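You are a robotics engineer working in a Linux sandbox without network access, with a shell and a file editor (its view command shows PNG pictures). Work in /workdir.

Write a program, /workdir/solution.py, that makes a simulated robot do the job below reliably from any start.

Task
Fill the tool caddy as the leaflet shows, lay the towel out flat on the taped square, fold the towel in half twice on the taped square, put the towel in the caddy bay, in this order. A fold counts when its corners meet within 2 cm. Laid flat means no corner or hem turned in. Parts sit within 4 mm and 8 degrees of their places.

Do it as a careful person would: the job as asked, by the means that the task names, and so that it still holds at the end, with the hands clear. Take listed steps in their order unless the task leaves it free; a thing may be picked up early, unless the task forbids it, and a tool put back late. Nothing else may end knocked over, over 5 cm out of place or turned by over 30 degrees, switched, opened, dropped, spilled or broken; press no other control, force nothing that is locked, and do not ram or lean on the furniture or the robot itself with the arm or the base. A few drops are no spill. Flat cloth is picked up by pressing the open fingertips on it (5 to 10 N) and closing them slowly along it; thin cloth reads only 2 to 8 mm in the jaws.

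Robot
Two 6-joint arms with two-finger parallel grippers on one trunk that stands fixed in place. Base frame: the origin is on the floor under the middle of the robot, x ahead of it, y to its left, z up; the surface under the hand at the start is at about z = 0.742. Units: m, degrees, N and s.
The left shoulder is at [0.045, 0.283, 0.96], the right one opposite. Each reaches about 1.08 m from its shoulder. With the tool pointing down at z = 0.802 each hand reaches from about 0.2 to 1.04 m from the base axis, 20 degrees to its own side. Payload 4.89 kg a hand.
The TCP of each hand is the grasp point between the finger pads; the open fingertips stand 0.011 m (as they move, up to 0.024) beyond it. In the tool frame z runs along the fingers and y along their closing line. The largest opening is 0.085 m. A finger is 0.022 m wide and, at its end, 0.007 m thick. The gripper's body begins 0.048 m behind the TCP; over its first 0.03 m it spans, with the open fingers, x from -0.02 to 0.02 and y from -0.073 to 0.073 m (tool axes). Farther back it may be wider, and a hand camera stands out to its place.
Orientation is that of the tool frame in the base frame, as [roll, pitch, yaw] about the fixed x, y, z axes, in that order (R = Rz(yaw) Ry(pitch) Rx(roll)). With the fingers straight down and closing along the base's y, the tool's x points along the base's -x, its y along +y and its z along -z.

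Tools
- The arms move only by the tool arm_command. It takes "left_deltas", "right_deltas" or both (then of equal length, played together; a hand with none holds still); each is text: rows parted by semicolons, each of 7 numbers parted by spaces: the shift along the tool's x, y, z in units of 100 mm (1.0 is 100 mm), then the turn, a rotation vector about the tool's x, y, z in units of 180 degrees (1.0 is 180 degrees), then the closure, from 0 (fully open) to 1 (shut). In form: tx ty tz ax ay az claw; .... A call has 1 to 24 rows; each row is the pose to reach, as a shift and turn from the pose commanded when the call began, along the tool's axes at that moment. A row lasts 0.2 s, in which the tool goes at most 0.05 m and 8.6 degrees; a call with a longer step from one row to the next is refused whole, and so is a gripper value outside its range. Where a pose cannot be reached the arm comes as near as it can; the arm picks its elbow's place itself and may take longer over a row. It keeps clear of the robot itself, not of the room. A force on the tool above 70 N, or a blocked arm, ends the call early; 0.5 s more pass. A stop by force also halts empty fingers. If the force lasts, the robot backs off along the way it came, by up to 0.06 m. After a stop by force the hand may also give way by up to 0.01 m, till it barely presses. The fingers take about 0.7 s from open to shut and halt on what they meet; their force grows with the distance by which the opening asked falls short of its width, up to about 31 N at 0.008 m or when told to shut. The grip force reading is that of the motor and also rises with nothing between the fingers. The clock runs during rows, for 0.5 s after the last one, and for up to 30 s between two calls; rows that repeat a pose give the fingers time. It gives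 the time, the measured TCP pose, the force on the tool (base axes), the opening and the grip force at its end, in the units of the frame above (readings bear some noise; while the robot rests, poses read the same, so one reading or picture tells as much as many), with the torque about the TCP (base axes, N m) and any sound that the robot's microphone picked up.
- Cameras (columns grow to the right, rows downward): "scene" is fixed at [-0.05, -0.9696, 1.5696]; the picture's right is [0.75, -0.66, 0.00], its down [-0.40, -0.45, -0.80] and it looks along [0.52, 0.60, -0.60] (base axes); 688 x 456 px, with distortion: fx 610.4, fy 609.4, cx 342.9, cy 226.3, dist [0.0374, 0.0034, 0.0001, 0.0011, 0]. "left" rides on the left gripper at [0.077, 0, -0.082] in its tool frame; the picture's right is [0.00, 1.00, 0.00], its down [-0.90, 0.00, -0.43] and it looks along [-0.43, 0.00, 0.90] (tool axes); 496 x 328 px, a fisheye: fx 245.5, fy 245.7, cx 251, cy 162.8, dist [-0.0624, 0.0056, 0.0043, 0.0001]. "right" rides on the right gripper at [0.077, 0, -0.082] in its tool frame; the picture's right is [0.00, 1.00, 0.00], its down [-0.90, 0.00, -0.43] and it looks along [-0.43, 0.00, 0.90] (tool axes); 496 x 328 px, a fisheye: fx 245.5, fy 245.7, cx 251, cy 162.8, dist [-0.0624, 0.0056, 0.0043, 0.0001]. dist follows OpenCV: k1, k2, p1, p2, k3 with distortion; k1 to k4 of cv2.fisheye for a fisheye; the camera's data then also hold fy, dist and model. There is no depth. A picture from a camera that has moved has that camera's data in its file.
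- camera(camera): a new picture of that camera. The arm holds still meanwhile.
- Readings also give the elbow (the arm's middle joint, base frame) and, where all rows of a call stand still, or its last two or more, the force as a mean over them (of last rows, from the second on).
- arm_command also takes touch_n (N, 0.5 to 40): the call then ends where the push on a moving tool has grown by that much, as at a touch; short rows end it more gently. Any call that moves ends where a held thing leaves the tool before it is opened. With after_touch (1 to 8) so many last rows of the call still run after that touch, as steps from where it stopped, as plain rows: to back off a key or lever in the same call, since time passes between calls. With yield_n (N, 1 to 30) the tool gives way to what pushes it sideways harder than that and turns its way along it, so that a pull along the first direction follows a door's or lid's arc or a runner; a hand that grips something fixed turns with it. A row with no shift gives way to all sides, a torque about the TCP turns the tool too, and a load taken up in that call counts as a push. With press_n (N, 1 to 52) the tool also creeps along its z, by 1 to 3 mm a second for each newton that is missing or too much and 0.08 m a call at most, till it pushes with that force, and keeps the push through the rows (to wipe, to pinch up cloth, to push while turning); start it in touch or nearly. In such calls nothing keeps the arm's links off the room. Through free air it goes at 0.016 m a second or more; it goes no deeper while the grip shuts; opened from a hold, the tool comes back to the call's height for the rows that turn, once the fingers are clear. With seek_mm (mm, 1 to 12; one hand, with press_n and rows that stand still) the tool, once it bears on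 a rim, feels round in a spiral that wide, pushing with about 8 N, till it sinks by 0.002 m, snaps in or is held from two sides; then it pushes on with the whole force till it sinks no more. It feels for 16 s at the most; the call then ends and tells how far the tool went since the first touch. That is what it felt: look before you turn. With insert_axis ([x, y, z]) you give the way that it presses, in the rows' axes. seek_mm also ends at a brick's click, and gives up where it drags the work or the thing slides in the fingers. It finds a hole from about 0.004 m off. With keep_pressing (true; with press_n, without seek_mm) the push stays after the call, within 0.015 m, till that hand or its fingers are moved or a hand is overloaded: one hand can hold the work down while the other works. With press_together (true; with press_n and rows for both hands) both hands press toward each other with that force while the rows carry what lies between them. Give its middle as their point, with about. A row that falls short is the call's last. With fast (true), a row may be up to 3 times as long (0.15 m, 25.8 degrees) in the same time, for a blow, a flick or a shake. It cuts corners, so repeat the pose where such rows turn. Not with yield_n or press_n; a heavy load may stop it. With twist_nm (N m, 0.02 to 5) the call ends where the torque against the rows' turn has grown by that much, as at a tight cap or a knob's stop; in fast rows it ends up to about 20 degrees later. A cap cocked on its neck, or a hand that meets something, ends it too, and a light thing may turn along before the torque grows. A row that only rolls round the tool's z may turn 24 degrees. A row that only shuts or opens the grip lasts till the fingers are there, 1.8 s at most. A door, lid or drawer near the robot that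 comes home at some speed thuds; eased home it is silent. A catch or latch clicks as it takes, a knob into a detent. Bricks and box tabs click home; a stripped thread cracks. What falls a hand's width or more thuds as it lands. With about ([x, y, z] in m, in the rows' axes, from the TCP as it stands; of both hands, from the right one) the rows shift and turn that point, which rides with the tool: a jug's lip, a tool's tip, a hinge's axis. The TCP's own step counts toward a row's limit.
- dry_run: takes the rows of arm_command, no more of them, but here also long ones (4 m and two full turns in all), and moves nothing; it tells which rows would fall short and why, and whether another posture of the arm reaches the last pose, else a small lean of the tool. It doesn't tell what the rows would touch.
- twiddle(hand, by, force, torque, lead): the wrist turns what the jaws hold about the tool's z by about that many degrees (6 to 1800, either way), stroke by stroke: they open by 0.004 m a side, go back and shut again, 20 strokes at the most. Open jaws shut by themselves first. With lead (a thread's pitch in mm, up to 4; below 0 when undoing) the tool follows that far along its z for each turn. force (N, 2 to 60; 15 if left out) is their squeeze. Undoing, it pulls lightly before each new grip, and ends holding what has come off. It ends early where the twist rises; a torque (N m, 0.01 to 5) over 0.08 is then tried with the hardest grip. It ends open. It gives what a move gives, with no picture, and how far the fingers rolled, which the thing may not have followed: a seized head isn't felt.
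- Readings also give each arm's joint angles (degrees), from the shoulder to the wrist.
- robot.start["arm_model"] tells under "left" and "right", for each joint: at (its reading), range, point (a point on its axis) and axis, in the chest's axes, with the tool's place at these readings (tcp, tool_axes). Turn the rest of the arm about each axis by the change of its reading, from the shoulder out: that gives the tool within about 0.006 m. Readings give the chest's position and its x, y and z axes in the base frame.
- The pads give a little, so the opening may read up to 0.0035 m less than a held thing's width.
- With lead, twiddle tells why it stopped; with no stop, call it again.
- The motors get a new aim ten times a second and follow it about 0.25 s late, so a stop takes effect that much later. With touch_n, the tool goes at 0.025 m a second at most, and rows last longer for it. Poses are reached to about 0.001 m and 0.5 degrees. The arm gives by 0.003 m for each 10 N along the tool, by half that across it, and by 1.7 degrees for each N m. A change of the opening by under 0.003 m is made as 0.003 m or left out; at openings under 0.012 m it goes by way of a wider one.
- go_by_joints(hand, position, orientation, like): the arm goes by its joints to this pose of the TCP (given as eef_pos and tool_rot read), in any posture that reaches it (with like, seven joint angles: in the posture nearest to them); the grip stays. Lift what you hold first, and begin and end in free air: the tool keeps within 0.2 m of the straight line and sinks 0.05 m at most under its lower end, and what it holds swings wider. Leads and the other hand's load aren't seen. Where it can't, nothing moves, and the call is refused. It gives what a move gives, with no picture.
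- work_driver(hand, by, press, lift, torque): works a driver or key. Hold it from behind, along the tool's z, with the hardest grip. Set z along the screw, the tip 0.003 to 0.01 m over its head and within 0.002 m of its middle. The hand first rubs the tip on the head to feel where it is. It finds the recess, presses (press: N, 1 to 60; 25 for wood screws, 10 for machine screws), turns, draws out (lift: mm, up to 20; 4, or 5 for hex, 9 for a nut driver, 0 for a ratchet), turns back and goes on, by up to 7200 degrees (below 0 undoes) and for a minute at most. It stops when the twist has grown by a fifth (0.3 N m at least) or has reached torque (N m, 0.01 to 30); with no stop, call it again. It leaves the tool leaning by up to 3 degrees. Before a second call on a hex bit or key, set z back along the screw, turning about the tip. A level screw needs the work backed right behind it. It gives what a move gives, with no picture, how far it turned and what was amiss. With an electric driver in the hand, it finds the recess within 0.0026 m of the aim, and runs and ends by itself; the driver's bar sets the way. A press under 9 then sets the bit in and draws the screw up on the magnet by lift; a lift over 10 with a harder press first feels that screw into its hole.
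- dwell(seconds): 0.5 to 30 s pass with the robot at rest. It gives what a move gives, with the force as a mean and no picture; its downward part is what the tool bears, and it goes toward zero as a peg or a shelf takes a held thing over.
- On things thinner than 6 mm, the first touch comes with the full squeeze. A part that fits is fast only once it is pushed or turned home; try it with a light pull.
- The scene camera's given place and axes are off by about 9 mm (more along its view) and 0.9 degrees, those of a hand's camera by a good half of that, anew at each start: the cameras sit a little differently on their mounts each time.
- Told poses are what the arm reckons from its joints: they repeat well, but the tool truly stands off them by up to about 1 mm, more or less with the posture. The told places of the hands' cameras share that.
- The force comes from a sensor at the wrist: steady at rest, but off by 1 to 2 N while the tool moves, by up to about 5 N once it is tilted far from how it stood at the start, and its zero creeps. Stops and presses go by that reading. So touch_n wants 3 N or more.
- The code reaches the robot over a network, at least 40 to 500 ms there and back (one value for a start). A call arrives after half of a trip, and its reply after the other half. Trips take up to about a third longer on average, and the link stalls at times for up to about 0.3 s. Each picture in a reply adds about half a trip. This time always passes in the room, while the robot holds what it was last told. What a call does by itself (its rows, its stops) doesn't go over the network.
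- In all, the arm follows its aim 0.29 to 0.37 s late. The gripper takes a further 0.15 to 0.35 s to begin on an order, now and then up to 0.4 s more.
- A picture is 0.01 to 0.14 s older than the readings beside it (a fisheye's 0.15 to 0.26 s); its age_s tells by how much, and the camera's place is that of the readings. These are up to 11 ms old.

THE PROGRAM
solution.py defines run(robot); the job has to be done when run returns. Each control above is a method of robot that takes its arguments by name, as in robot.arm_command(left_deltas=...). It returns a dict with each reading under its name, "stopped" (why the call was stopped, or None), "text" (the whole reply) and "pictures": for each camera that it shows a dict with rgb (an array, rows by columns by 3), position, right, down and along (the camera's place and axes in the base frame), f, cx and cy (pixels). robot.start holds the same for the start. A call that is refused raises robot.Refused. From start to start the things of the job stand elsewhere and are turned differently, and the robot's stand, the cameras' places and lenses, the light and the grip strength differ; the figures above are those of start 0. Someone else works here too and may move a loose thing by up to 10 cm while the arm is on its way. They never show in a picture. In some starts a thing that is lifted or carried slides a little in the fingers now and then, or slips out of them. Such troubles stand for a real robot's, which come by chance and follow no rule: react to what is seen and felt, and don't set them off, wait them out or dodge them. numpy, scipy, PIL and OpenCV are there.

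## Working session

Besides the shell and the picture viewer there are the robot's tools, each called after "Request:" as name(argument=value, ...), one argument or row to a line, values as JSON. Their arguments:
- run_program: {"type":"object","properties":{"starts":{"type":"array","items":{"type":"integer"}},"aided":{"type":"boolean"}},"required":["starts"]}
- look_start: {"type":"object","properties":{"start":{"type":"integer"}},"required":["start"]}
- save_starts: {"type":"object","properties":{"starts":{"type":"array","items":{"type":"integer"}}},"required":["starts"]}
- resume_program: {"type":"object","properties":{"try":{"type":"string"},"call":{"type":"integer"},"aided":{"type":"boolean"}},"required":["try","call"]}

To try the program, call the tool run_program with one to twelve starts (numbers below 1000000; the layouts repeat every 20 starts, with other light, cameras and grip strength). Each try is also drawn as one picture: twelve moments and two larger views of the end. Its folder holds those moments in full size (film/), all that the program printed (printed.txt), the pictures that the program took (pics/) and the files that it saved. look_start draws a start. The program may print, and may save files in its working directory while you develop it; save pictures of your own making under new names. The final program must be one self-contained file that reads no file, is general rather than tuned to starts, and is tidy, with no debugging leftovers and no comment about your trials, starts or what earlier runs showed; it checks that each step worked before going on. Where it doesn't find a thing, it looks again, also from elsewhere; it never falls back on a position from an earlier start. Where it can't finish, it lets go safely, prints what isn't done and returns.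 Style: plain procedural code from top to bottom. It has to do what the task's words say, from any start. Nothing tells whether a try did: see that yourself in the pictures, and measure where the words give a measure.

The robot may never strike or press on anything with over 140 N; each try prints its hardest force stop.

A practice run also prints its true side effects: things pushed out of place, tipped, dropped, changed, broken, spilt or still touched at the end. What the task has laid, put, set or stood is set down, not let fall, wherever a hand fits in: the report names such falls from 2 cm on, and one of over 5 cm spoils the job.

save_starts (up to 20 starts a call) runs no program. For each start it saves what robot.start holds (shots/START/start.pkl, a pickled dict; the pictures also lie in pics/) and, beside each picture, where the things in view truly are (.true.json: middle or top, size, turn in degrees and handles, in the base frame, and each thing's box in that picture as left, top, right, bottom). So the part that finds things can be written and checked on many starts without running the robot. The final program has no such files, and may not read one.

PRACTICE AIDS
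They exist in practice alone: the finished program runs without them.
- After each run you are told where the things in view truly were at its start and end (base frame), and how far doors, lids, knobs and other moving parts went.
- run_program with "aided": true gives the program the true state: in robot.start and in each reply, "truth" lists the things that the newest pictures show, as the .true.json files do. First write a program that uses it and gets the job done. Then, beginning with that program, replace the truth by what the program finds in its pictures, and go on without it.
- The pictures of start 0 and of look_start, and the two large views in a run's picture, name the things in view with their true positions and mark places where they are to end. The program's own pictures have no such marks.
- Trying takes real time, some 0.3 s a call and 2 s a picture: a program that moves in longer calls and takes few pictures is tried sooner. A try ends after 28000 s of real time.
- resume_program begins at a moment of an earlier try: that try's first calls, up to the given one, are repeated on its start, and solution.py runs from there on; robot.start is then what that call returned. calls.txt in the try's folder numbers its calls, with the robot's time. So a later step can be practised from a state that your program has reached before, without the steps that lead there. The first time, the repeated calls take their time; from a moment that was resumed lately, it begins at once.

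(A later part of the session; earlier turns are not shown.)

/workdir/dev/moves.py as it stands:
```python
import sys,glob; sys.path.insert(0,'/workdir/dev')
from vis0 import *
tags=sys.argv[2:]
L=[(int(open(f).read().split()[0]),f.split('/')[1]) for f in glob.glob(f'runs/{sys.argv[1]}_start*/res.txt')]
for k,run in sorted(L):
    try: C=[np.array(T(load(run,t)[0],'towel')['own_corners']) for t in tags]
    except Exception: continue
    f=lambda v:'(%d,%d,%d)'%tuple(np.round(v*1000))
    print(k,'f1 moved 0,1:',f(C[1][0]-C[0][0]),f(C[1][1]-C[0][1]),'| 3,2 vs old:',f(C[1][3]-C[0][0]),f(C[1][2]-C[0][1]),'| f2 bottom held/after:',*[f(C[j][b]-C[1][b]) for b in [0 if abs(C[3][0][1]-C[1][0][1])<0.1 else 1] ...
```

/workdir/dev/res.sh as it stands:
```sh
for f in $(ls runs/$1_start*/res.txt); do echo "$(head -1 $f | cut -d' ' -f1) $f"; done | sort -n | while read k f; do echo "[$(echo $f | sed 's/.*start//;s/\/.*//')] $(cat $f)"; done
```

```bash
cd /workdir; cp solution.py dev/exp014.py; bash dev/res.sh 014; python3 dev/moves.py 014 flat fold1 held2 fold2
```

```text
[41] 0 (0.025, 4, 0, 0.02, 0.016, 4, 0.008, 0, 0, 0.018, 5, 0.012, 0, 0, 'far', 0.03, 8)
   missed ['right'] 0.025
   missed ['right'] 0.029
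   missed ['right'] 0.033
miss (0.0, 0.03)
[201] 1 (0.025, 4, 5, 0.02, 0.016, 4, 0.008, 30, 0, 0.018, 5, 0.012, 30, 0, 'open', 0.025, 8)
   missed ['left', 'right'] 0.025
   missed ['left'] 0.029
   missed ['left'] 0.033
(0.03, 0.0016) w 0.296 flat 01:235 12:208 23:158 03:297 02:139 13:280 open 0.41 top 52
   missed ['left', 'right'] 0.016
   missed ['left', 'right'] 0.02
   missed ['left', 'right'] 0.024
 f1 (0.0304, 0.0304) 2-1:[96,-192,0] 3-0:[294,87,0] top 51
 f2 0.0097 0-1:[-35,-231,1] 2-1:[94,-188,0] 3-1:[252,-104,0] pen 0.40 top 13
 lift 01:234 12:211 23:176 03:313 02:139 13:263 open 0.40 top 25 0.0047
 bay 0-1:[-23,-233,1] 2-1:[107,-183,0] 3-1:[251,-81,0] pen 0.40 top 25
[1] 2 (0.025, 7, 0, 0.02, 0.016, 7, 0.008, 30, 5, 0.018, 8, 0.012, 45, 0, 'spine', 0.03, 8)
   missed ['left', 'right'] 0.025
   missed ['left', 'right'] 0.029
   missed ['left', 'right'] 0.033
(0.03, 0.03) w 0.299 flat 01:142 12:102 23:246 03:172 02:243 13:177 open 0.34 top 57
   missed ['left', 'right'] 0.016
   missed ['left', 'right'] 0.02
   missed ['left', 'right'] 0.024
 f1 (0.0303, 0.0309) 2-1:[19,44,-59] 3-0:[71,-54,-41] op 239
   missed ['left'] 0.018
   missed ['left'] 0.022
   missed ['left'] 0.026
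 f2 0.03 0-1:[-29,10,-14] 2-1:[19,44,-59] 3-1:[42,-44,-54] en 0.13 top 239
   missed ['left'] 0.03
   missed ['left'] 0.034
   missed ['left'] 0.038000000000000006
 lift 01:52 12:77 23:99 03:78 02:102 13:89 open 0.11 top 239 0.03
 bay 0-1:[-72,-21,70] 2-1:[2,18,-66] 3-1:[-81,-35,-34] en 0.12 top 253
[101] 3 (0.025, 7, 5, 0.02, 0.02, 4, 0.008, 0, 5, 0.022, 5, 0.012, 0, 5, 'far', 0.04, 8)
   missed ['left', 'right'] 0.025
   missed ['left', 'right'] 0.029
   missed ['left'] 0.033
(0.03, 0.0015) w 0.299 flat 01:228 12:54 23:270 03:326 02:175 13:268 open 0.39 top 44
   missed ['left', 'right'] 0.02
   missed ['left', 'right'] 0.024
   missed ['left', 'right'] 0.028
 f1 (0.03, 0.03) 2-1:[-30,-55,3] 3-0:[306,118,20] top 42
 f2 0.0 0-1:[-72,-220,2] 2-1:[-30,-55,3] 3-1:[231,-102,23] pen 0.38 top 42
 lift 01:143 12:54 23:135 03:129 02:102 13:149 open 0.18 top 236 0.0015
 bay 0-1:[11,-226,21] 2-1:[-41,-68,2] 3-1:[139,-169,7] pen 0.37 top 65
[21] 4 (0.03, 4, 0, 0.02, 0.02, 4, 0.008, 30, 0, 0.022, 5, 0.012, 30, 5, 'open', 0.035, 8)
miss (0.0, 0.0004)
[161] 5 (0.03, 4, 5, 0.02, 0.02, 7, 0.008, 30, 5, 0.022, 8, 0.012, 45, 5, 'spine', 0.04, 8)
(0.0017, 0.0017) w 0.263 flat 01:286 12:349 23:287 03:337 02:444 13:449 open 0.94 top 24
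   missed ['right'] 0.02
   missed ['right'] 0.024
   missed ['right'] 0.028
 f1 (0.0, 0.03) 2-1:[352,7,0] 3-0:[335,9,-1] top 24
   missed ['left'] 0.022
 f2 0.0 0-1:[93,-192,0] 2-1:[354,-3,0] 3-1:[251,-269,0] pen 0.70 top 31
 lift 01:150 12:195 23:195 03:151 02:207 13:58 open 0.21 top 205 0.0036
 bay 0-1:[90,-120,0] 2-1:[60,100,-4] 3-1:[34,19,15] pen 0.37 top 42
[61] 6 (0.03, 7, 0, 0.012, 0.016, 4, 0.012, 0, 0, 0.018, 8, 0.016, 0, 5, 'far', 0.03, 12)
   missed ['left'] 0.03
   missed ['left'] 0.034
   missed ['left'] 0.038000000000000006
(0.03, 0.0019) w 0.299 flat 01:212 12:154 23:214 03:316 02:110 13:285 open 0.39 top 41
   missed ['left', 'right'] 0.016
   missed ['left', 'right'] 0.02
   missed ['left', 'right'] 0.024
 f1 (0.03, 0.03) 2-1:[33,-151,4] 3-0:[311,60,0] top 41
 f2 0.0329 0-1:[-66,-195,1] 2-1:[33,-151,4] 3-1:[247,-143,0] pen 0.39 top 41
 lift 01:172 12:114 23:97 03:117 02:111 13:179 open 0.19 top 242 0.0029
 bay 0-1:[140,-187,4] 2-1:[110,-66,4] 3-1:[135,-120,7] pen 0.36 top 56
[181] 7 (0.03, 7, 5, 0.012, 0.016, 7, 0.012, 30, 0, 0.018, 8, 0.016, 30, 5, 'open', 0.025, 12)
   missed ['left'] 0.03
   missed ['left'] 0.034
   missed ['left'] 0.038000000000000006
(0.03, 0.002) w 0.301 flat 01:211 12:220 23:204 03:330 02:138 13:279 open 0.43 top 35
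   missed ['left', 'right'] 0.016
   missed ['left'] 0.02
   missed ['left'] 0.024
 f1 (0.03, 0.0) 2-1:[50,-214,16] 3-0:[327,51,0] top 35
 f2 0.0 0-1:[-86,-193,0] 2-1:[52,-208,11] 3-1:[241,-142,0] pen 0.42 top 35
   missed ['left'] 0.025
   missed ['left'] 0.029
   missed ['left'] 0.033
 lift 01:217 12:211 23:202 03:333 02:139 13:271 open 0.43 top 32 0.03
 bay 0-1:[-92,-197,0] 2-1:[47,-206,11] 3-1:[236,-135,0] pen 0.43 top 32
[121] 8 (0.02, 4, 0, 0.035, 0.016, 4, 0.008, 30, 0, 0.026, 5, 0.012, 30, 0, 'near', 0.025, 8)
   missed ['left', 'right'] 0.02
   missed ['right'] 0.024
   missed ['right'] 0.028
miss (0.0, 0.0301)
[141] 9 (0.02, 7, 5, 0.035, 0.02, 4, 0.008, 30, 5, 0.026, 8, 0.012, 45, 0, 'near', 0.035, 8)
   missed ['left', 'right'] 0.02
   missed ['left', 'right'] 0.024
   missed ['left', 'right'] 0.028
(0.0299, 0.0299) w 0.298 flat 01:142 12:98 23:250 03:181 02:239 13:183 open 0.35 top 57
   missed ['left', 'right'] 0.02
   missed ['left', 'right'] 0.024
   missed ['left', 'right'] 0.028
 f1 (0.0299, 0.0299) 2-1:[-6,106,-8] 3-0:[177,48,1] top 58
   missed ['left'] 0.026
   missed ['left'] 0.03
   missed ['left'] 0.034
 f2 0.0308 0-1:[-8,-153,-8] 2-1:[-6,119,-8] 3-1:[173,-66,-7] pen 0.38 top 59
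 lift 01:113 12:197 23:94 03:242 02:210 13:246 open 0.14 top 258 0.0064
 bay 0-1:[-61,-138,-4] 2-1:[94,-47,-4] 3-1:[176,-35,29] pen 0.27 top 67
[81] 10 (0.036, 4, 5, 0.012, 0.024, 4, 0.008, 30, 5, 0.014, 5, 0.012, 30, 0, 'far', 0.05, 5)
miss (0.0021, 0.0)
[221] 11 (0.036, 7, 5, 0.02, 0.013, 4, 0.008, 30, 5, 0.022, 3, 0.012, 60, 0, 'far', 0.04, 5)
   missed ['left'] 0.036
(0.0021, 0.0024) w 0.263 flat 01:292 12:349 23:289 03:350 02:460 13:449 open 0.98 top 9
 f1 (0.0021, 0.0018) 2-1:[27,-1,17] 3-0:[33,18,3] top 24
 f2 0.0024 0-1:[59,-181,8] 2-1:[28,-4,18] 3-1:[49,-46,5] pen 0.27 top 34
 lift 01:190 12:33 23:47 03:134 02:178 13:65 open 0.26 top 34 0.0003
 bay 0-1:[74,-175,4] 2-1:[28,-3,18] 3-1:[49,-43,5] pen 0.26 top 34
1 f1 moved 0,1: (-9,-1,0) (-9,4,0) | 3,2 vs old: (285,86,0) (87,-188,0) | f2 bottom held/after: (28,0,1) (23,35,1)
2 f1 moved 0,1: (-91,-351,52) (-80,-502,56) | 3,2 vs old: (-20,-405,11) (-61,-458,-3) | f2 bottom held/after: (0,0,0) (0,0,-1)
3 f1 moved 0,1: (-7,-1,2) (-1,0,0) | 3,2 vs old: (299,117,22) (-31,-55,3) | f2 bottom held/after: (4,-1,-1) (4,-1,-1)
5 f1 moved 0,1: (0,0,0) (0,0,0) | 3,2 vs old: (335,9,-1) (352,7,0) | f2 bottom held/after: (79,99,-1) (79,99,-1)
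6 f1 moved 0,1: (0,0,0) (0,0,0) | 3,2 vs old: (311,60,0) (33,-151,4) | f2 bottom held/after: (-2,8,1) (-2,8,1)
7 f1 moved 0,1: (0,0,0) (0,0,0) | 3,2 vs old: (327,51,0) (50,-214,16) | f2 bottom held/after: (0,0,0) (0,0,0)
9 f1 moved 0,1: (0,0,0) (1,-1,-2) | 3,2 vs old: (177,48,1) (-5,105,-10) | f2 bottom held/after: (1,-3,0) (4,-9,0)
11 f1 moved 0,1: (-17,-10,-2) (2,-13,0) | 3,2 vs old: (16,8,1) (29,-14,17) | f2 bottom held/after: (1,0,0) (1,26,0)
```

```bash
cd /workdir; ls dev runs | head -150; cat dev/lib0.py
```

```text
dev:
__pycache__
exp008.py
exp011.py
exp014.py
jaws.py
lib0.py
mont.py
moves.py
res.sh
show.py
starts.json
vis0.py

runs:
002_start0
003_start0
003_start1
003_start4
003_start6
004_start0
004_start1
004_start10
004_start11
004_start2
004_start3
004_start4
004_start5
004_start6
004_start7
004_start8
004_start9
005_start0
005_start1
005_start10
005_start15
005_start2
005_start5
006_start0
006_start1
006_start10
006_start15
006_start2
006_start3
006_start5
006_start6
007_start1
007_start101
007_start121
007_start141
007_start161
007_start181
007_start21
007_start41
007_start61
007_start81
008_start1
008_start101
008_start121
008_start141
008_start161
008_start181
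008_start201
008_start21
008_start221
008_start41
008_start61
008_start81
009_start61
010_start1
010_start101
010_start121
010_start141
010_start161
010_start181
010_start201
010_start21
010_start221
010_start41
010_start61
010_start81
011_start1
011_start101
011_start121
011_start141
011_start161
011_start181
011_start201
011_start21
011_start221
011_start41
011_start61
011_start81
012_start61
013_start61
014_start1
014_start101
014_start121
014_start141
014_start161
014_start181
014_start201
014_start21
014_start221
014_start41
014_start61
014_start81
import numpy as np, time, pickle, os, sys
from scipy.spatial.transform import Rotation as Rot, Slerp
TABLE=0.742
HANDS=('left','right')
S={}
import builtins, json
def log(*a):
    with open('log.txt','a') as f: builtins.print(*a,file=f)
def which(robot):
    d=json.load(open('/workdir/dev/starts.json'))
    return int(min(d,key=lambda k:np.linalg.norm(np.array(d[k])-robot.start['left_eef_pos'])))
def down(yaw=0, pitch=0, roll=0):
    """pitch>0: fingers point toward the yaw direction (camera looks further ahead)."""
    return Rot.from_euler('z',yaw,degrees=True)*Rot.from_euler('y',-pitch,degrees=True)*Rot.from_euler('x',roll,degrees=True)*Rot.from_euler('xyz',[180,0,180],degrees=True)
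def begin(robot):
    S['robot']=robot; S['r']=robot.start; S['truth']=robot.start.get('truth'); S['t0']=time.time()
    S['cmd']={h:meas(h) for h in HANDS}
    S['grip']={h:(0.0 if robot.start[h+'_finger_gap']>0.08 else 1.0 if robot.start[h+'_grasp_force']>5 else 1-robot.start[h+'_finger_gap']/0.085) for h in HANDS}
def meas(h):
    r=S['r']; return np.array(r[h+'_eef_pos']),Rot.from_euler('xyz',r[h+'_tool_rot'],degrees=True)
def claw(gap): return float(np.clip(1-gap/0.085,0,1))
def truth(name):
    for t in S['truth']:
        if t['name']==name: return t
def send(paths,tag='',**kw):
    """paths: hand -> list of (p,R,g), one per row."""
    n=max(len(v) for v in paths.values())
    for a in range(0,n,24):
        args={}
        for h,path in paths.items():
            path=path+[path[-1]]*(n-len(path))
            p0,R0=S['cmd'][h]; rows=[]
            for p,R,g in path[a:a+24]:
                rows.append(' '.join('%.5f'%v for v in [*(R0.inv().apply(p-p0)*10),*((R0.inv()*R).as_rotvec(degrees=True)/180),g]))
            args[h+'_deltas']=';'.join(rows)
            S['cmd'][h]=(np.array(p),R); S['grip'][h]=g
        r=S['r']=S['robot'].arm_command(**args,**kw)
        if r.get('truth'): S['truth']=r['truth']
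        for h in paths:
            if r['stopped'] or 'press_n' in kw or 'out of reach' in r['text'] or np.linalg.norm(meas(h)[0]-S['cmd'][h][0])>0.008: S['cmd'][h]=meas(h)
        extra=[l for l in r['text'].split('\n') if not l.startswith(('clock','left_','right_','chest','left joints','right joints'))]
        log('%6.1f %5.0f %-8s'%(r['clock'],time.time()-S['t0'],tag),' | '.join('%s %s F%s gap %.4f g%.0f'%(h[0],r[h+'_eef_pos'],r[h+'_ft_force'],r[h+'_finger_gap'],r[h+'_grasp_force']) for h in paths),(r['stopped'] or '')[:60],[e[:150] for e in extra if e!=r['stopped']] or '')
        if r['stopped'] or 'out of reach' in r['text']: break
    return r
def move(tag='',step=0.045,turn=8.0,rows=1,hold=0,opts={},**targets):
    """targets: hand -> waypoint or list of waypoints (p,R,g), None keeps."""
    W={h:(t if isinstance(t,list) else [t]) for h,t in targets.items()}
    cur={h:(*S['cmd'][h],S['grip'][h]) for h in W}; paths={h:[] for h in W}
    for k in range(max(len(w) for w in W.values())):
        nxt={}
        for h in W:
            w=tuple(W[h][min(k,len(W[h])-1)])+(None,)*3
            nxt[h]=(cur[h][0] if w[0] is None else np.array(w[0],float),cur[h][1] if w[1] is None else w[1],cur[h][2] if w[2] is None else w[2])
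        n=max(rows,*[int(np.ceil(max(np.linalg.norm(nxt[h][0]-cur[h][0])/step,np.degrees((cur[h][1].inv()*nxt[h][1]).magnitude())/turn))) for h in W])
        for h in W:
            w=(cur[h][1].inv()*nxt[h][1]).as_rotvec()
            for i in range(1,n+1):
                f=i/n; paths[h].append((cur[h][0]+f*(nxt[h][0]-cur[h][0]),cur[h][1]*Rot.from_rotvec(w*f),cur[h][2]+f*(nxt[h][2]-cur[h][2])))
        cur=nxt
    for h in W: paths[h]+=[paths[h][-1]]*hold
    return send(paths,tag,**opts)
def pic(c,tag=''):
    r=S['robot'].camera(camera=c)
    if r.get('truth'):
        S['truth']=r['truth']; t=truth('towel')
        log('   pic',c,tag,t and (t['own_corners'],t['lies_open'],t['top_z']))
    p=r['pictures'][c]
    S['n']=S.get('n',0)+1
    pickle.dump(dict(pic=p,truth=r.get('truth'),r={k:v for k,v in S['r'].items() if k not in('pictures','truth')},tag=tag,cam=c),open('p%03d_%s_%s.pkl'%(S['n'],c,tag),'wb'))
    return p
Z=np.array([0,0,1.0])
def unit(v): v=np.array(v,float); return v/np.linalg.norm(v)
def tipz(gap): return float(np.interp(gap,[0,0.02,0.035,0.05,0.06,0.07,0.085],[0.024,0.0238,0.023,0.0215,0.0195,0.017,0.012]))
def yaw_of(h): 
    x=S['cmd'][h][1].apply([-1,0,0]); return np.degrees(np.arctan2(x[1],x[0]))
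def near_yaw(y,ref,period=180): return (y-ref+period/2)%period-period/2+ref
def pinch(T,op=0.06,F=7,rows=3,z0=TABLE):
    """T: hand -> (xy centre, R)"""
    G={h:np.array([c[0],c[1],z0+tipz(op)+0.008]) for h,(c,R) in T.items()}
    move('over',**{h:[(G[h]+0.07*Z,T[h][1],claw(op)),(G[h]+0.02*Z,),(G[h],)] for h in T})
    move('press',**{h:(None,) for h in T},rows=4,opts=dict(press_n=F))
    r=move('pinch',**{h:(None,None,1.0) for h in T},rows=rows,opts=dict(press_n=F))
    return r
def corners():
    return np.array(truth('towel')['own_corners'])

X=np.array([1.0,0,0]); Y=np.array([0,1.0,0])
def stretch(h,p,R):
    side=1 if h=='left' else -1
    z=R.apply(Z); w=np.array(p)-0.242*z-[0.06,0.42*side,0.96]
    az=np.arctan2(w[1],w[0])+side*np.arcsin(min(1,0.134/np.hypot(*w[:2])))
    n=np.array([-np.sin(az),np.cos(az),0]); w=w-0.1*unit(np.cross(z,n))
    return np.linalg.norm(w-n*(w@n))
def lean(h,p,R,limit=0.80):
    side=1 if h=='left' else -1
    axis=unit(np.cross(np.array(p)-[0.06,0.42*side,0],Z))
    for a in range(0,70,2):
        Q=Rot.from_rotvec(axis*a,degrees=True)*R
        if stretch(h,p,Q)<limit: break
    return Q
CAM=np.array([0.077,0,-0.082])
def cam_at(c,R): return np.array(c)-R.apply(CAM)
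def ang(u): return np.degrees(np.arctan2(u[1],u[0]))
def vec(a): return np.array([np.cos(np.radians(a)),np.sin(np.radians(a)),0])
def ticket(tag):
    for k in range(100):
        try: os.close(os.open(f'/tmp/ticket_{tag}_{k}',os.O_CREAT|os.O_EXCL)); return k
        except FileExistsError: pass
def pinch2(T,bite=0.04,op=0.06,F=7,stay=True,z0=TABLE,n=8):
    """T: hand -> (edge point, inward unit u, yaw). inner finger lands `bite` inside the edge."""
    G={h:(np.array(c)+u*(bite-op/2))*[1,1,0]+Z*(z0+tipz(op)+0.006) for h,(c,u,y) in T.items()}
    move('over',**{h:[(G[h]+0.06*Z,down(T[h][2]),claw(op)),(G[h]+0.02*Z,),(G[h],)] for h in T})
    move('press',**{h:(None,) for h in T},rows=4,opts=dict(press_n=F))
    if stay: r=move('pinch',**{h:(S['cmd'][h][0]+T[h][1]*op/2,None,1.0) for h in T},rows=n,hold=3,opts=dict(press_n=F))
    else: r=move('pinch',**{h:(None,None,1.0) for h in T},rows=2,opts=dict(press_n=F))
    return r
def state(tag):
    t=truth('towel'); C=corners(); D=lambda i,j:int(1000*np.linalg.norm(C[i]-C[j]))
    return '%s 01:%d 12:%d 23:%d 03:%d 02:%d 13:%d open %.2f top %d'%(tag,D(0,1),D(1,2),D(2,3),D(0,3),D(0,2),D(1,3),t['lies_open'],1000*(t['top_z']-TABLE))
def tilt_reach(h,p,R,limit=0.805):
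    """lean about the closing line until the tip point p (fingertips) is within reach -> (tcp,R)"""
    for a in range(0,50,2):
        Q=min([R*Rot.from_euler('y',s*a,degrees=True) for s in (1,-1)],key=lambda Q:stretch(h,p-0.022*Q.apply(Z),Q))
        if stretch(h,p-0.022*Q.apply(Z),Q)<limit: break
    return Q
def tip(p,R,g=None,gap=0.0):
    z=R.apply(Z); return (np.array(p)-tipz(gap)*z+Z*0.011*abs(R.apply(X)[2]),R,g)
def pinch3(T,bite=0.035,op=0.055,F=7,z0=TABLE,n=8,stay=0.5):
    G={h:(np.array(c)+u*(bite-op/2))*[1,1,0]+Z*(z0+0.006) for h,(c,u,y) in T.items()}
    R={h:tilt_reach(h,G[h]+0.05*Z,down(T[h][2])) for h in T}
    move('go',**{h:tip(G[h]+0.09*Z,tilt_reach(h,G[h]+0.09*Z,down(T[h][2])),claw(op),op) for h in T})
    move('over',**{h:[tip(G[h]+0.05*Z,R[h],claw(op),op),tip(G[h]+0.02*Z,R[h],None,op),tip(G[h],R[h],None,op)] for h in T})
    move('press',**{h:(None,) for h in T},rows=4,opts=dict(press_n=F))
    if stay: return move('pinch',**{h:(S['cmd'][h][0]+T[h][1]*op*stay,None,1.0) for h in T},rows=n,hold=3,opts=dict(press_n=F))
    return move('pinch',**{h:(None,None,1.0) for h in T},rows=2,opts=dict(press_n=F))
def tipnow(h):
    p,R=S['cmd'][h]; return p+0.024*R.apply(Z)
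def pinch4(T,bite=0.035,op=None,F=7,z0=TABLE,stay=0.5,hover=0.07):
    op=op or min(0.085,bite+0.02)
    G={h:(np.array(c)+u*(bite-op/2))*[1,1,0]+Z*(z0+0.0005) for h,(c,u,y) in T.items()}
    R={h:tilt_reach(h,G[h]+0.04*Z,down(T[h][2])) for h in T}
    move('go',**{h:tip(G[h]+hover*Z,tilt_reach(h,G[h]+hover*Z,down(T[h][2])),claw(op),op) for h in T})
    move('over',**{h:[tip(G[h]+z*Z,R[h],claw(op),op) for z in (0.035,0.012,0.004,0)] for h in T})
    move('press',**{h:(None,) for h in T},rows=3,opts=dict(press_n=F))
    r=move('pinch',**{h:(S['cmd'][h][0]+T[h][1]*op*stay,None,1.0) for h in T},rows=int(op/0.007),hold=3,opts=dict(press_n=F))
    for k in range(3):
        if min(r[h+'_grasp_force'] for h in T)>25: break
        r=move('wait',**{h:(None,) for h in T},rows=2,opts=dict(press_n=F))
    return r
def park(h,p,R):
    for k in range(3):
        r=move('park',**{h:(p,R)})
        if np.linalg.norm(meas(h)[0]-p)<0.02: return
    raise RuntimeError('park')
def res(*a):
    with open('res.txt','a') as f: builtins.print(*a,file=f)
def pinch6(T,bite,op,F=7,roll=0,stay=0.5,z0=TABLE,rate=0.007):
    G={h:(np.array(c)+u*(bite-op/2))*[1,1,0]+Z*(z0+0.0005+op/2*abs(np.sin(np.radians(roll)))) for h,(c,u,y) in T.items()}
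    D={h:Rot.from_rotvec(np.cross(T[h][1],Z)*roll,degrees=True)*down(T[h][2]) for h in T}
    R={h:tilt_reach(h,G[h]+0.04*Z,D[h]) for h in T}
    move('go',**{h:tip(G[h]+0.06*Z,tilt_reach(h,G[h]+0.06*Z,D[h]),claw(op),op) for h in T})
    move('over',**{h:[tip(G[h]+z*Z,R[h],claw(op),op) for z in (0.03,0.012,0.004,0)] for h in T})
    move('press',**{h:(None,) for h in T},rows=3,opts=dict(press_n=F))
    r=move('pinch',**{h:(S['cmd'][h][0]+T[h][1]*op*stay,None,1.0) for h in T},rows=int(op/rate),hold=3,opts=dict(press_n=F))
    for k in range(3):
        if min(r[h+'_grasp_force'] for h in T)>25: break
        r=move('wait',**{h:(None,) for h in T},rows=2,opts=dict(press_n=F))
    return r
```

```bash
cd /workdir; cat dev/exp011.py; cat dev/vis0.py; cat dev/show.py
```

```text
import sys; sys.path.insert(0,'/workdir/dev')
from lib0 import *
#  lay: bite stroke pat| fold1: inset bite h tilt pat | fold2: dir bite arc h pat | carry: mode bite
PAR=[(0.037,0.005,0, 0.035,0.033,0.008,0,0,  1,0.038,0.11,0.010,0,'spine',0.05),
     (0.037,0.005,5, 0.035,0.033,0.008,0,5,  -1,0.038,0.11,0.010,5,'spine',0.05),
     (0.037,0.005,5, 0.035,0.033,0.012,0,5,  1,0.038,0.11,0.015,5,'open',0.05),
     (0.037,0.005,5, 0.035,0.033,0.018,0,5,  -1,0.038,0.11,0.02,5,'far',0.05),
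     (0.037,0.007,5, 0.02,0.033,0.008,0,5,  1,0.038,0.085,0.010,5,'far',0.05),
     (0.037,0.007,5, 0.02,0.033,0.012,0,5,  -1,0.038,0.085,0.015,5,'near',0.05),
     (0.037,0.007,0, 0.05,0.033,0.012,0,5,  1,0.034,0.11,0.015,5,'spine',0.045),
     (0.037,0.007,15, 0.035,0.028,0.012,0,15,  -1,0.034,0.11,0.015,15,'open',0.045),
     (0.034,0.005,5, 0.035,0.028,0.008,0,5,  1,0.042,0.11,0.015,5,'spine',0.055),
     (0.034,0.005,15, 0.02,0.028,0.012,0,15,  -1,0.042,0.11,0.012,15,'far',0.055),
     (0.034,0.007,5, 0.035,0.033,0.012,20,5,  1,0.038,0.13,0.012,5,'near',0.045),
     (0.034,0.003,5, 0.05,0.028,0.012,20,5,  -1,0.038,0.13,0.012,5,'spine',0.05)]
def run(robot):
    begin(robot); k=ticket('d'); P=PAR[k]; res(k,P)
    bite,st0,pat0,inset,bite1,h1,tilt,pat1,dr,bite2,arc,h2,pat2,cmode,bite3=P
    sq=np.array(truth('taped square')['top']); c=np.array(truth('towel')['centre']); C=corners(); bay=truth('caddy bay')
    def rel(i,j): K=corners(); return '%d-%d:%s'%(i,j,str(np.round((K[i]-K[j])*1000).astype(int).tolist()).replace(' ',''))
    def overview(tag,c=sq,hh=0.45):
        tg=dict(left=(S['cmd']['left'][0]+0.07*Z,)); b=S['cmd']['right'][0]
        if b[2]<0.9: tg['right']=(b+0.07*Z,lean('right',b+0.07*Z,S['cmd']['right'][1]))
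        move('up',**tg)
        if b[2]<0.9: park('right',np.array([0.42,sq[1]-0.55,1.0]),down(45))
        move('view',left=(cam_at(c+[0,0,hh],down(0,-12)),down(0,-12),0)); pic('left',tag)
    def release(U,h0,bite,pat,z0=TABLE,op=0.055):
        P0={h:tipnow(h)*[1,1,0]+Z*z0 for h in U}
        def at(h,d,z,g):
            p=P0[h]+U[h]*(d+g/2)+Z*z; return tip(p,tilt_reach(h,p,down(yaw_of(h)),0.81),claw(g),g)
        move('open',**{h:(None,None,claw(0.015)) for h in U})
        W={h:[at(h,-0.005,h0,op),at(h,bite,h0,op)] for h in U}
        if pat:
            for h in U: W[h]+=[at(h,bite,h0+0.012,op),at(h,bite/2+0.003,h0+0.012,op),at(h,bite/2+0.003,0.002,op)]
        move('stroke',**W,step=0.008)
        if pat: move('pat',**{h:(None,) for h in U},rows=4,opts=dict(press_n=pat))
    u2=vec(ang(c-C[2])+12); u3=vec(ang(c-C[3])+10)
    y2=near_yaw(ang(u2)-90,0); y3=near_yaw(ang(u3)-90,40)
    r=pinch4({'left':(C[2],u2,y2),'right':(C[3],u3,y3)},bite)
    a=S['cmd']['left'][0]; b=S['cmd']['right'][0]
    y2e=y2+near_yaw(-135-ang(u2),0,360); y3e=y3+near_yaw(135-ang(u3),0,360)
    m=np.array([sq[0]-0.15,sq[1]-0.01,TABLE+0.38])
    def both(m,w): return dict(left=(m+Y*w/2,down(y2e)),right=(m-Y*w/2,lean('right',m-Y*w/2,down(y3e),0.808)))
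    def path(ms,w): return {h:[both(m,w)[h] for m in ms] for h in HANDS}
    B=both(m,0.21)
    r=move('lift',left=[(a+0.08*Z,),B['left']],right=[(b+0.08*Z,lean('right',b+0.08*Z,down(y3))),B['right']],step=0.04,hold=1)
    g=(r['left_finger_gap'],r['right_finger_gap'])
    r=move('stretch',**both(m,0.31),step=0.005,opts=dict(touch_n=3.5))
    w=np.linalg.norm(meas('left')[0]-meas('right')[0])
    if min(g)<0.001: res('miss',g); return
    w-=0.012
    xe=sq[0]+0.155-bite*0.7
    move('lay',**path([m-X*0.04,m+X*0.02-Z*0.06,np.array([xe-0.03,m[1],TABLE+0.07]),np.array([xe,m[1],TABLE+0.045])],w),step=0.03)
    release({'left':vec(45),'right':vec(-45)},st0,bite,pat0)
    overview('flat'); res('w %.3f'%w,state('flat'))
    C=corners(); ex=unit((C[2]-C[1]+C[3]-C[0])*[1,1,0]); ey=np.cross(Z,ex); a0=ang(ex)
    T={'left':(C[2]-ey*inset,-ex,a0-90),'right':(C[3]+ey*inset,-ex,a0+90)}
    r=pinch4(T,bite1)
    G={h:tipnow(h) for h in T}; W={}
    for h,s,i,j in (('left',1,2,1),('right',-1,3,0)):
        end=C[j]+ex*bite1-s*ey*inset; end[2]=TABLE+h1
        W[h]=[]
        for f in np.linspace(0,1,9)[1:]:
            q=(1-np.cos(np.pi*f))/2*0.5+f*0.5
            p=G[h]+(end-G[h])*q+Z*0.125*np.sin(np.pi*f)-ey*s*0.003*np.sin(np.pi*f)
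            R=Rot.from_rotvec(-ey*tilt*q,degrees=True)*down(T[h][2]); R=lean(h,p-0.024*R.apply(Z),R,0.805)
            W[h].append((p-0.024*R.apply(Z),R))
    r=move('fold',**W,step=0.025); g=(r['left_finger_gap'],r['right_finger_gap'])
    release({'left':-ex,'right':-ex},h1,bite1,pat1)
    overview('fold1',sq-X*0.06,0.35); res(' f1',g,rel(2,1),rel(3,0),state('')[-6:])
    C=corners(); A=(C[1]+C[2])/2; B=(C[0]+C[3])/2; ey=unit((A-B)*[1,1,0]); ex=np.cross(ey,Z); a0=ang(ex)
    if dr<0: A,B=B,A
    u=-ey*dr; xf=0.48
    r=pinch4({'left':(A+ex*0.17*xf,u,a0)},bite2,z0=TABLE+0.001)
    G=tipnow('left'); end=B+ex*0.17*xf-u*bite2; end[2]=TABLE+h2; W=[]
    for f in np.linspace(0,1,9)[1:]:
        q=(1-np.cos(np.pi*f))/2*0.5+f*0.5
        W.append(tip(G+(end-G)*q+Z*arc*np.sin(np.pi*f),down(a0)))
    r=move('fold',left=W,step=0.025); g=r['left_finger_gap']
    pic('left','held2')
    release({'left':u},h2,bite2,pat2)
    overview('fold2',sq-X*0.06+u*0.06,0.3); b=0 if dr>0 else 1
    res(' f2',g,*[rel(i,b) for i in range(4) if i!=b],state('')[-15:])
    K=corners().mean(0); LX,LY=0.172,0.14; v=-u; mid=K+ex*LX/2+v*LY/2
    e,u,yaw={'spine':(K+ex*LX*.5+v*LY,-v,a0),'open':(K+ex*LX*.45,v,a0),'near':(K+v*LY*.5,ex,a0-90),'far':(K+ex*LX+v*LY*.5,-ex,a0-90)}[cmode]
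    r=pinch4({'left':(e,u,yaw)},bite3,z0=TABLE+0.002)
    G=tipnow('left'); off=(G-mid)*[1,1,0]; end=np.array(bay['top'])+off+u*0.02+Z*0.015; R=S['cmd']['left'][1]
    L=2*np.linalg.norm(e-mid)-bite3
    r=move('lift',left=[tip(G+u*L*0.4+Z*L*0.6,R),tip(G+u*L*0.7+Z*(L+0.08),R)],step=0.03); pic('scene','lift'); res(state(' lift'),r['left_finger_gap'])
    move('carry',left=[tip(end+u*L+Z*(L+0.065),R),tip(end+u*L+Z*(L+0.015),R),tip(end+u*L*0.5+Z*L*0.55,R),tip(end,R)],step=0.03)
    release({'left':-u},0.012,bite3*0.5,0,z0=0.746,op=0.04)
    overview('bay',np.array(bay['top']),0.33); res(' bay',*[rel(i,b) for i in range(4) if i!=b],state('')[-15:])
import numpy as np, cv2, pickle, glob
TABLE=0.742
def load(run,tag):
    return [pickle.load(open(f,'rb')) for f in sorted(glob.glob(f'/workdir/runs/{run}/p*_{tag}.pkl'))]
def project(p,P):
    Q=(np.asarray(P,float)-p['position'])@np.array([p['right'],p['down'],p['along']]).T
    k=p['dist']
    if p['model']=='fisheye':
        r=np.hypot(Q[...,0],Q[...,1])+1e-12; t=np.arctan2(r,Q[...,2]); s=t*(1+k[0]*t**2+k[1]*t**4+k[2]*t**6+k[3]*t**8)/r
        return np.stack([p['cx']+p['f']*s*Q[...,0],p['cy']+p['fy']*s*Q[...,1]],-1)
    x=Q[...,0]/Q[...,2]; y=Q[...,1]/Q[...,2]; r2=x*x+y*y; s=1+k[0]*r2+k[1]*r2**2+k[4]*r2**3
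    return np.stack([p['cx']+p['f']*(x*s+2*k[2]*x*y+k[3]*(r2+2*x*x)),p['cy']+p['fy']*(y*s+k[2]*(r2+2*y*y)+2*k[3]*x*y)],-1)
def top(p,c,half,res=0.001,z=TABLE,yaw=0,half2=None):
    """rows: -x (far is up), cols: -y"""
    a=np.arange(half,-half,-res); b=a if half2 is None else np.arange(half2,-half2,-res); A,B=np.meshgrid(a,b,indexing='ij')
    cs,sn=np.cos(np.radians(yaw)),np.sin(np.radians(yaw))
    uv=project(p,np.stack([c[0]+A*cs-B*sn,c[1]+A*sn+B*cs,np.full_like(A,z)],-1)).astype(np.float32)
    return cv2.remap(p['rgb'],uv[...,0],uv[...,1],cv2.INTER_CUBIC)[:,:,::-1].copy()
def T(d,name):
    for t in d['truth']:
        if t['name']==name: return t
import sys; sys.path.insert(0,'/workdir/dev')
from vis0 import *; from mont import mont
# show.py out half cols run:tag ...
out=sys.argv[1]; half=float(sys.argv[2]); cols=int(sys.argv[3]); ims=[]
for a in sys.argv[4:]:
    run,tag=a.split(':')
    for d in load(run,tag):
        t=T(d,'towel'); C=np.array(t['own_corners']); c=t['centre']
        res=half/190
        im=top(d['pic'],c,half,res,z=TABLE+0.005)
        p=d['pic']
        for i,q in enumerate(C):
            g=p['position']+(q-p['position'])*(TABLE+0.005-p['position'][2])/(q[2]-p['position'][2])
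            uv=(int((half-(g[1]-c[1]))/res),int((half-(g[0]-c[0]))/res)); cv2.circle(im,uv,2,(255,0,0),-1); cv2.putText(im,str(i),(uv[0]+3,uv[1]+12),0,0.4,(255,0,0),1)
        cv2.putText(im,a,(3,12),0,0.4,(0,0,0),1); ims.append(im)
mont(ims,out,cols,1)
```

```bash
cd /workdir; ls runs/006_start0 shots/0 shots/0/pics; cat shots/0/pics/*right*.true.json | head -120; cat dev/mont.py
```

```text
runs/006_start0:
calls.txt
film
film.png
log.txt
p001_right_overview.pkl
p002_left_overview.pkl
p003_right_overview.pkl
p004_right_block0.pkl
p005_left_square0.pkl
p006_right_block1.pkl
p007_left_square1.pkl
p008_right_block2.pkl
p009_left_square2.pkl
p010_right_block3.pkl
p011_left_square3.pkl
pics
printed.txt
solution.py

shots/0:
pics
start.pkl

shots/0/pics:
000_left.json
000_left.png
000_left.true.json
000_right.json
000_right.png
000_right.true.json
000_scene.json
000_scene.png
000_scene.true.json
{"time_s": 0.0, "things": [{"name": "tool caddy", "centre": [0.571, -0.225, 0.756], "size": [0.25, 0.31, 0.028], "yaw": -93.0, "tilt": 0, "foot_top_z": [0.742, 0.77], "box": [263, -78, 478, 145]}, {"name": "agate mortar", "centre": [0.483, -0.424, 0.761], "size": [0.058, 0.058, 0.03], "yaw": -94.0, "tilt": 0, "foot_top_z": [0.746, 0.776], "box": [196, -58, 246, -18]}, {"name": "brass sieve", "centre": [0.556, -0.428, 0.76], "size": [0.05, 0.05, 0.028], "yaw": -94.0, "tilt": 0, "foot_top_z": [0.746, 0.774], "box": [195, -12, 239, 27]}, {"name": "agate pestle", "centre": [0.613, -0.432, 0.783], "size": [0.02, 0.02, 0.074], "yaw": -94.0, "tilt": 0, "foot_top_z": [0.746, 0.82], "box": [202, 41, 224, 57]}, {"name": "powder brush", "centre": [0.664, -0.436, 0.797], "size": [0.014, 0.013, 0.102], "yaw": -94.0, "tilt": 0, "foot_top_z": [0.746, 0.848], "box": [195, 81, 218, 103]}, {"name":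 "micro spatula", "centre": [0.715, -0.439, 0.802], "size": [0.008, 0.008, 0.112], "yaw": -94.0, "tilt": 0, "foot_top_z": [0.746, 0.858], "box": [195, 119, 216, 149]}, {"name": "towel", "centre": [0.616, 0.095, 0.76], "corners": [[0.533, 0.027, 0.745], [0.658, 0.031, 0.769], [0.713, 0.188, 0.752], [0.584, 0.236, 0.755]], "top_z": 0.792, "own_corners": [[0.59, 0.02, 0.743], [0.549, 0.111, 0.743], [0.603, 0.226, 0.743], [0.725, 0.074, 0.743]], "lies_open": 0.3, "box": [445, 33, 512, 145]}, {"name": "taped square", "top": [0.65, 0.16, 0.742], "size": [0.458, 0.458], "yaw": -90.0}, {"name": "caddy bay", "top": [0.534, -0.223, 0.746], "size": [0.242, 0.228], "yaw": -93.0}, {"name": "grinding kit leaflet", "centre": [0.891, -0.361, 0.875], "size": [0.42, 0.193, 0.265], "yaw": -95.0, "tilt": 0, "foot_top_z": [0.742, 1.007], "box": [74, 158, 431, 349]}, {"name": "white drying tray", "centre": [0.595, -0.431, 0.754], "size": [0.085, 0.3, 0.024], "yaw": -94.0, "tilt": 0, "foot_top_z": [0.742, 0.766], "box": [172, -57, 259, 142]}]}import sys, cv2, numpy as np, os
def mont(files,out,cols=3,scale=1.0,rot=False):
    ims=[]
    for f in files:
        im=cv2.imread(f) if isinstance(f,str) else f
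        if rot: im=cv2.rotate(im,cv2.ROTATE_180)
        im=cv2.resize(im,None,fx=scale,fy=scale,interpolation=cv2.INTER_CUBIC if scale>1 else cv2.INTER_AREA)
        if isinstance(f,str): cv2.putText(im,os.path.basename(f)[:-4],(3,16),0,0.55,(0,0,255),2)
        ims.append(im)
    H=max(i.shape[0] for i in ims);W=max(i.shape[1] for i in ims)
    rows=(len(ims)+cols-1)//cols
    M=np.zeros((rows*H,cols*W,3),np.uint8)
    for k,i in enumerate(ims): M[k//cols*H:k//cols*H+i.shape[0],k%cols*W:k%cols*W+i.shape[1]]=i
    cv2.imwrite(out,M,[cv2.IMWRITE_JPEG_QUALITY,88] if out.endswith('jpg') else [])
if __name__=='__main__':
    mont(sys.argv[4:],sys.argv[1],int(sys.argv[2]),abs(float(sys.argv[3])),float(sys.argv[3])<0)
```

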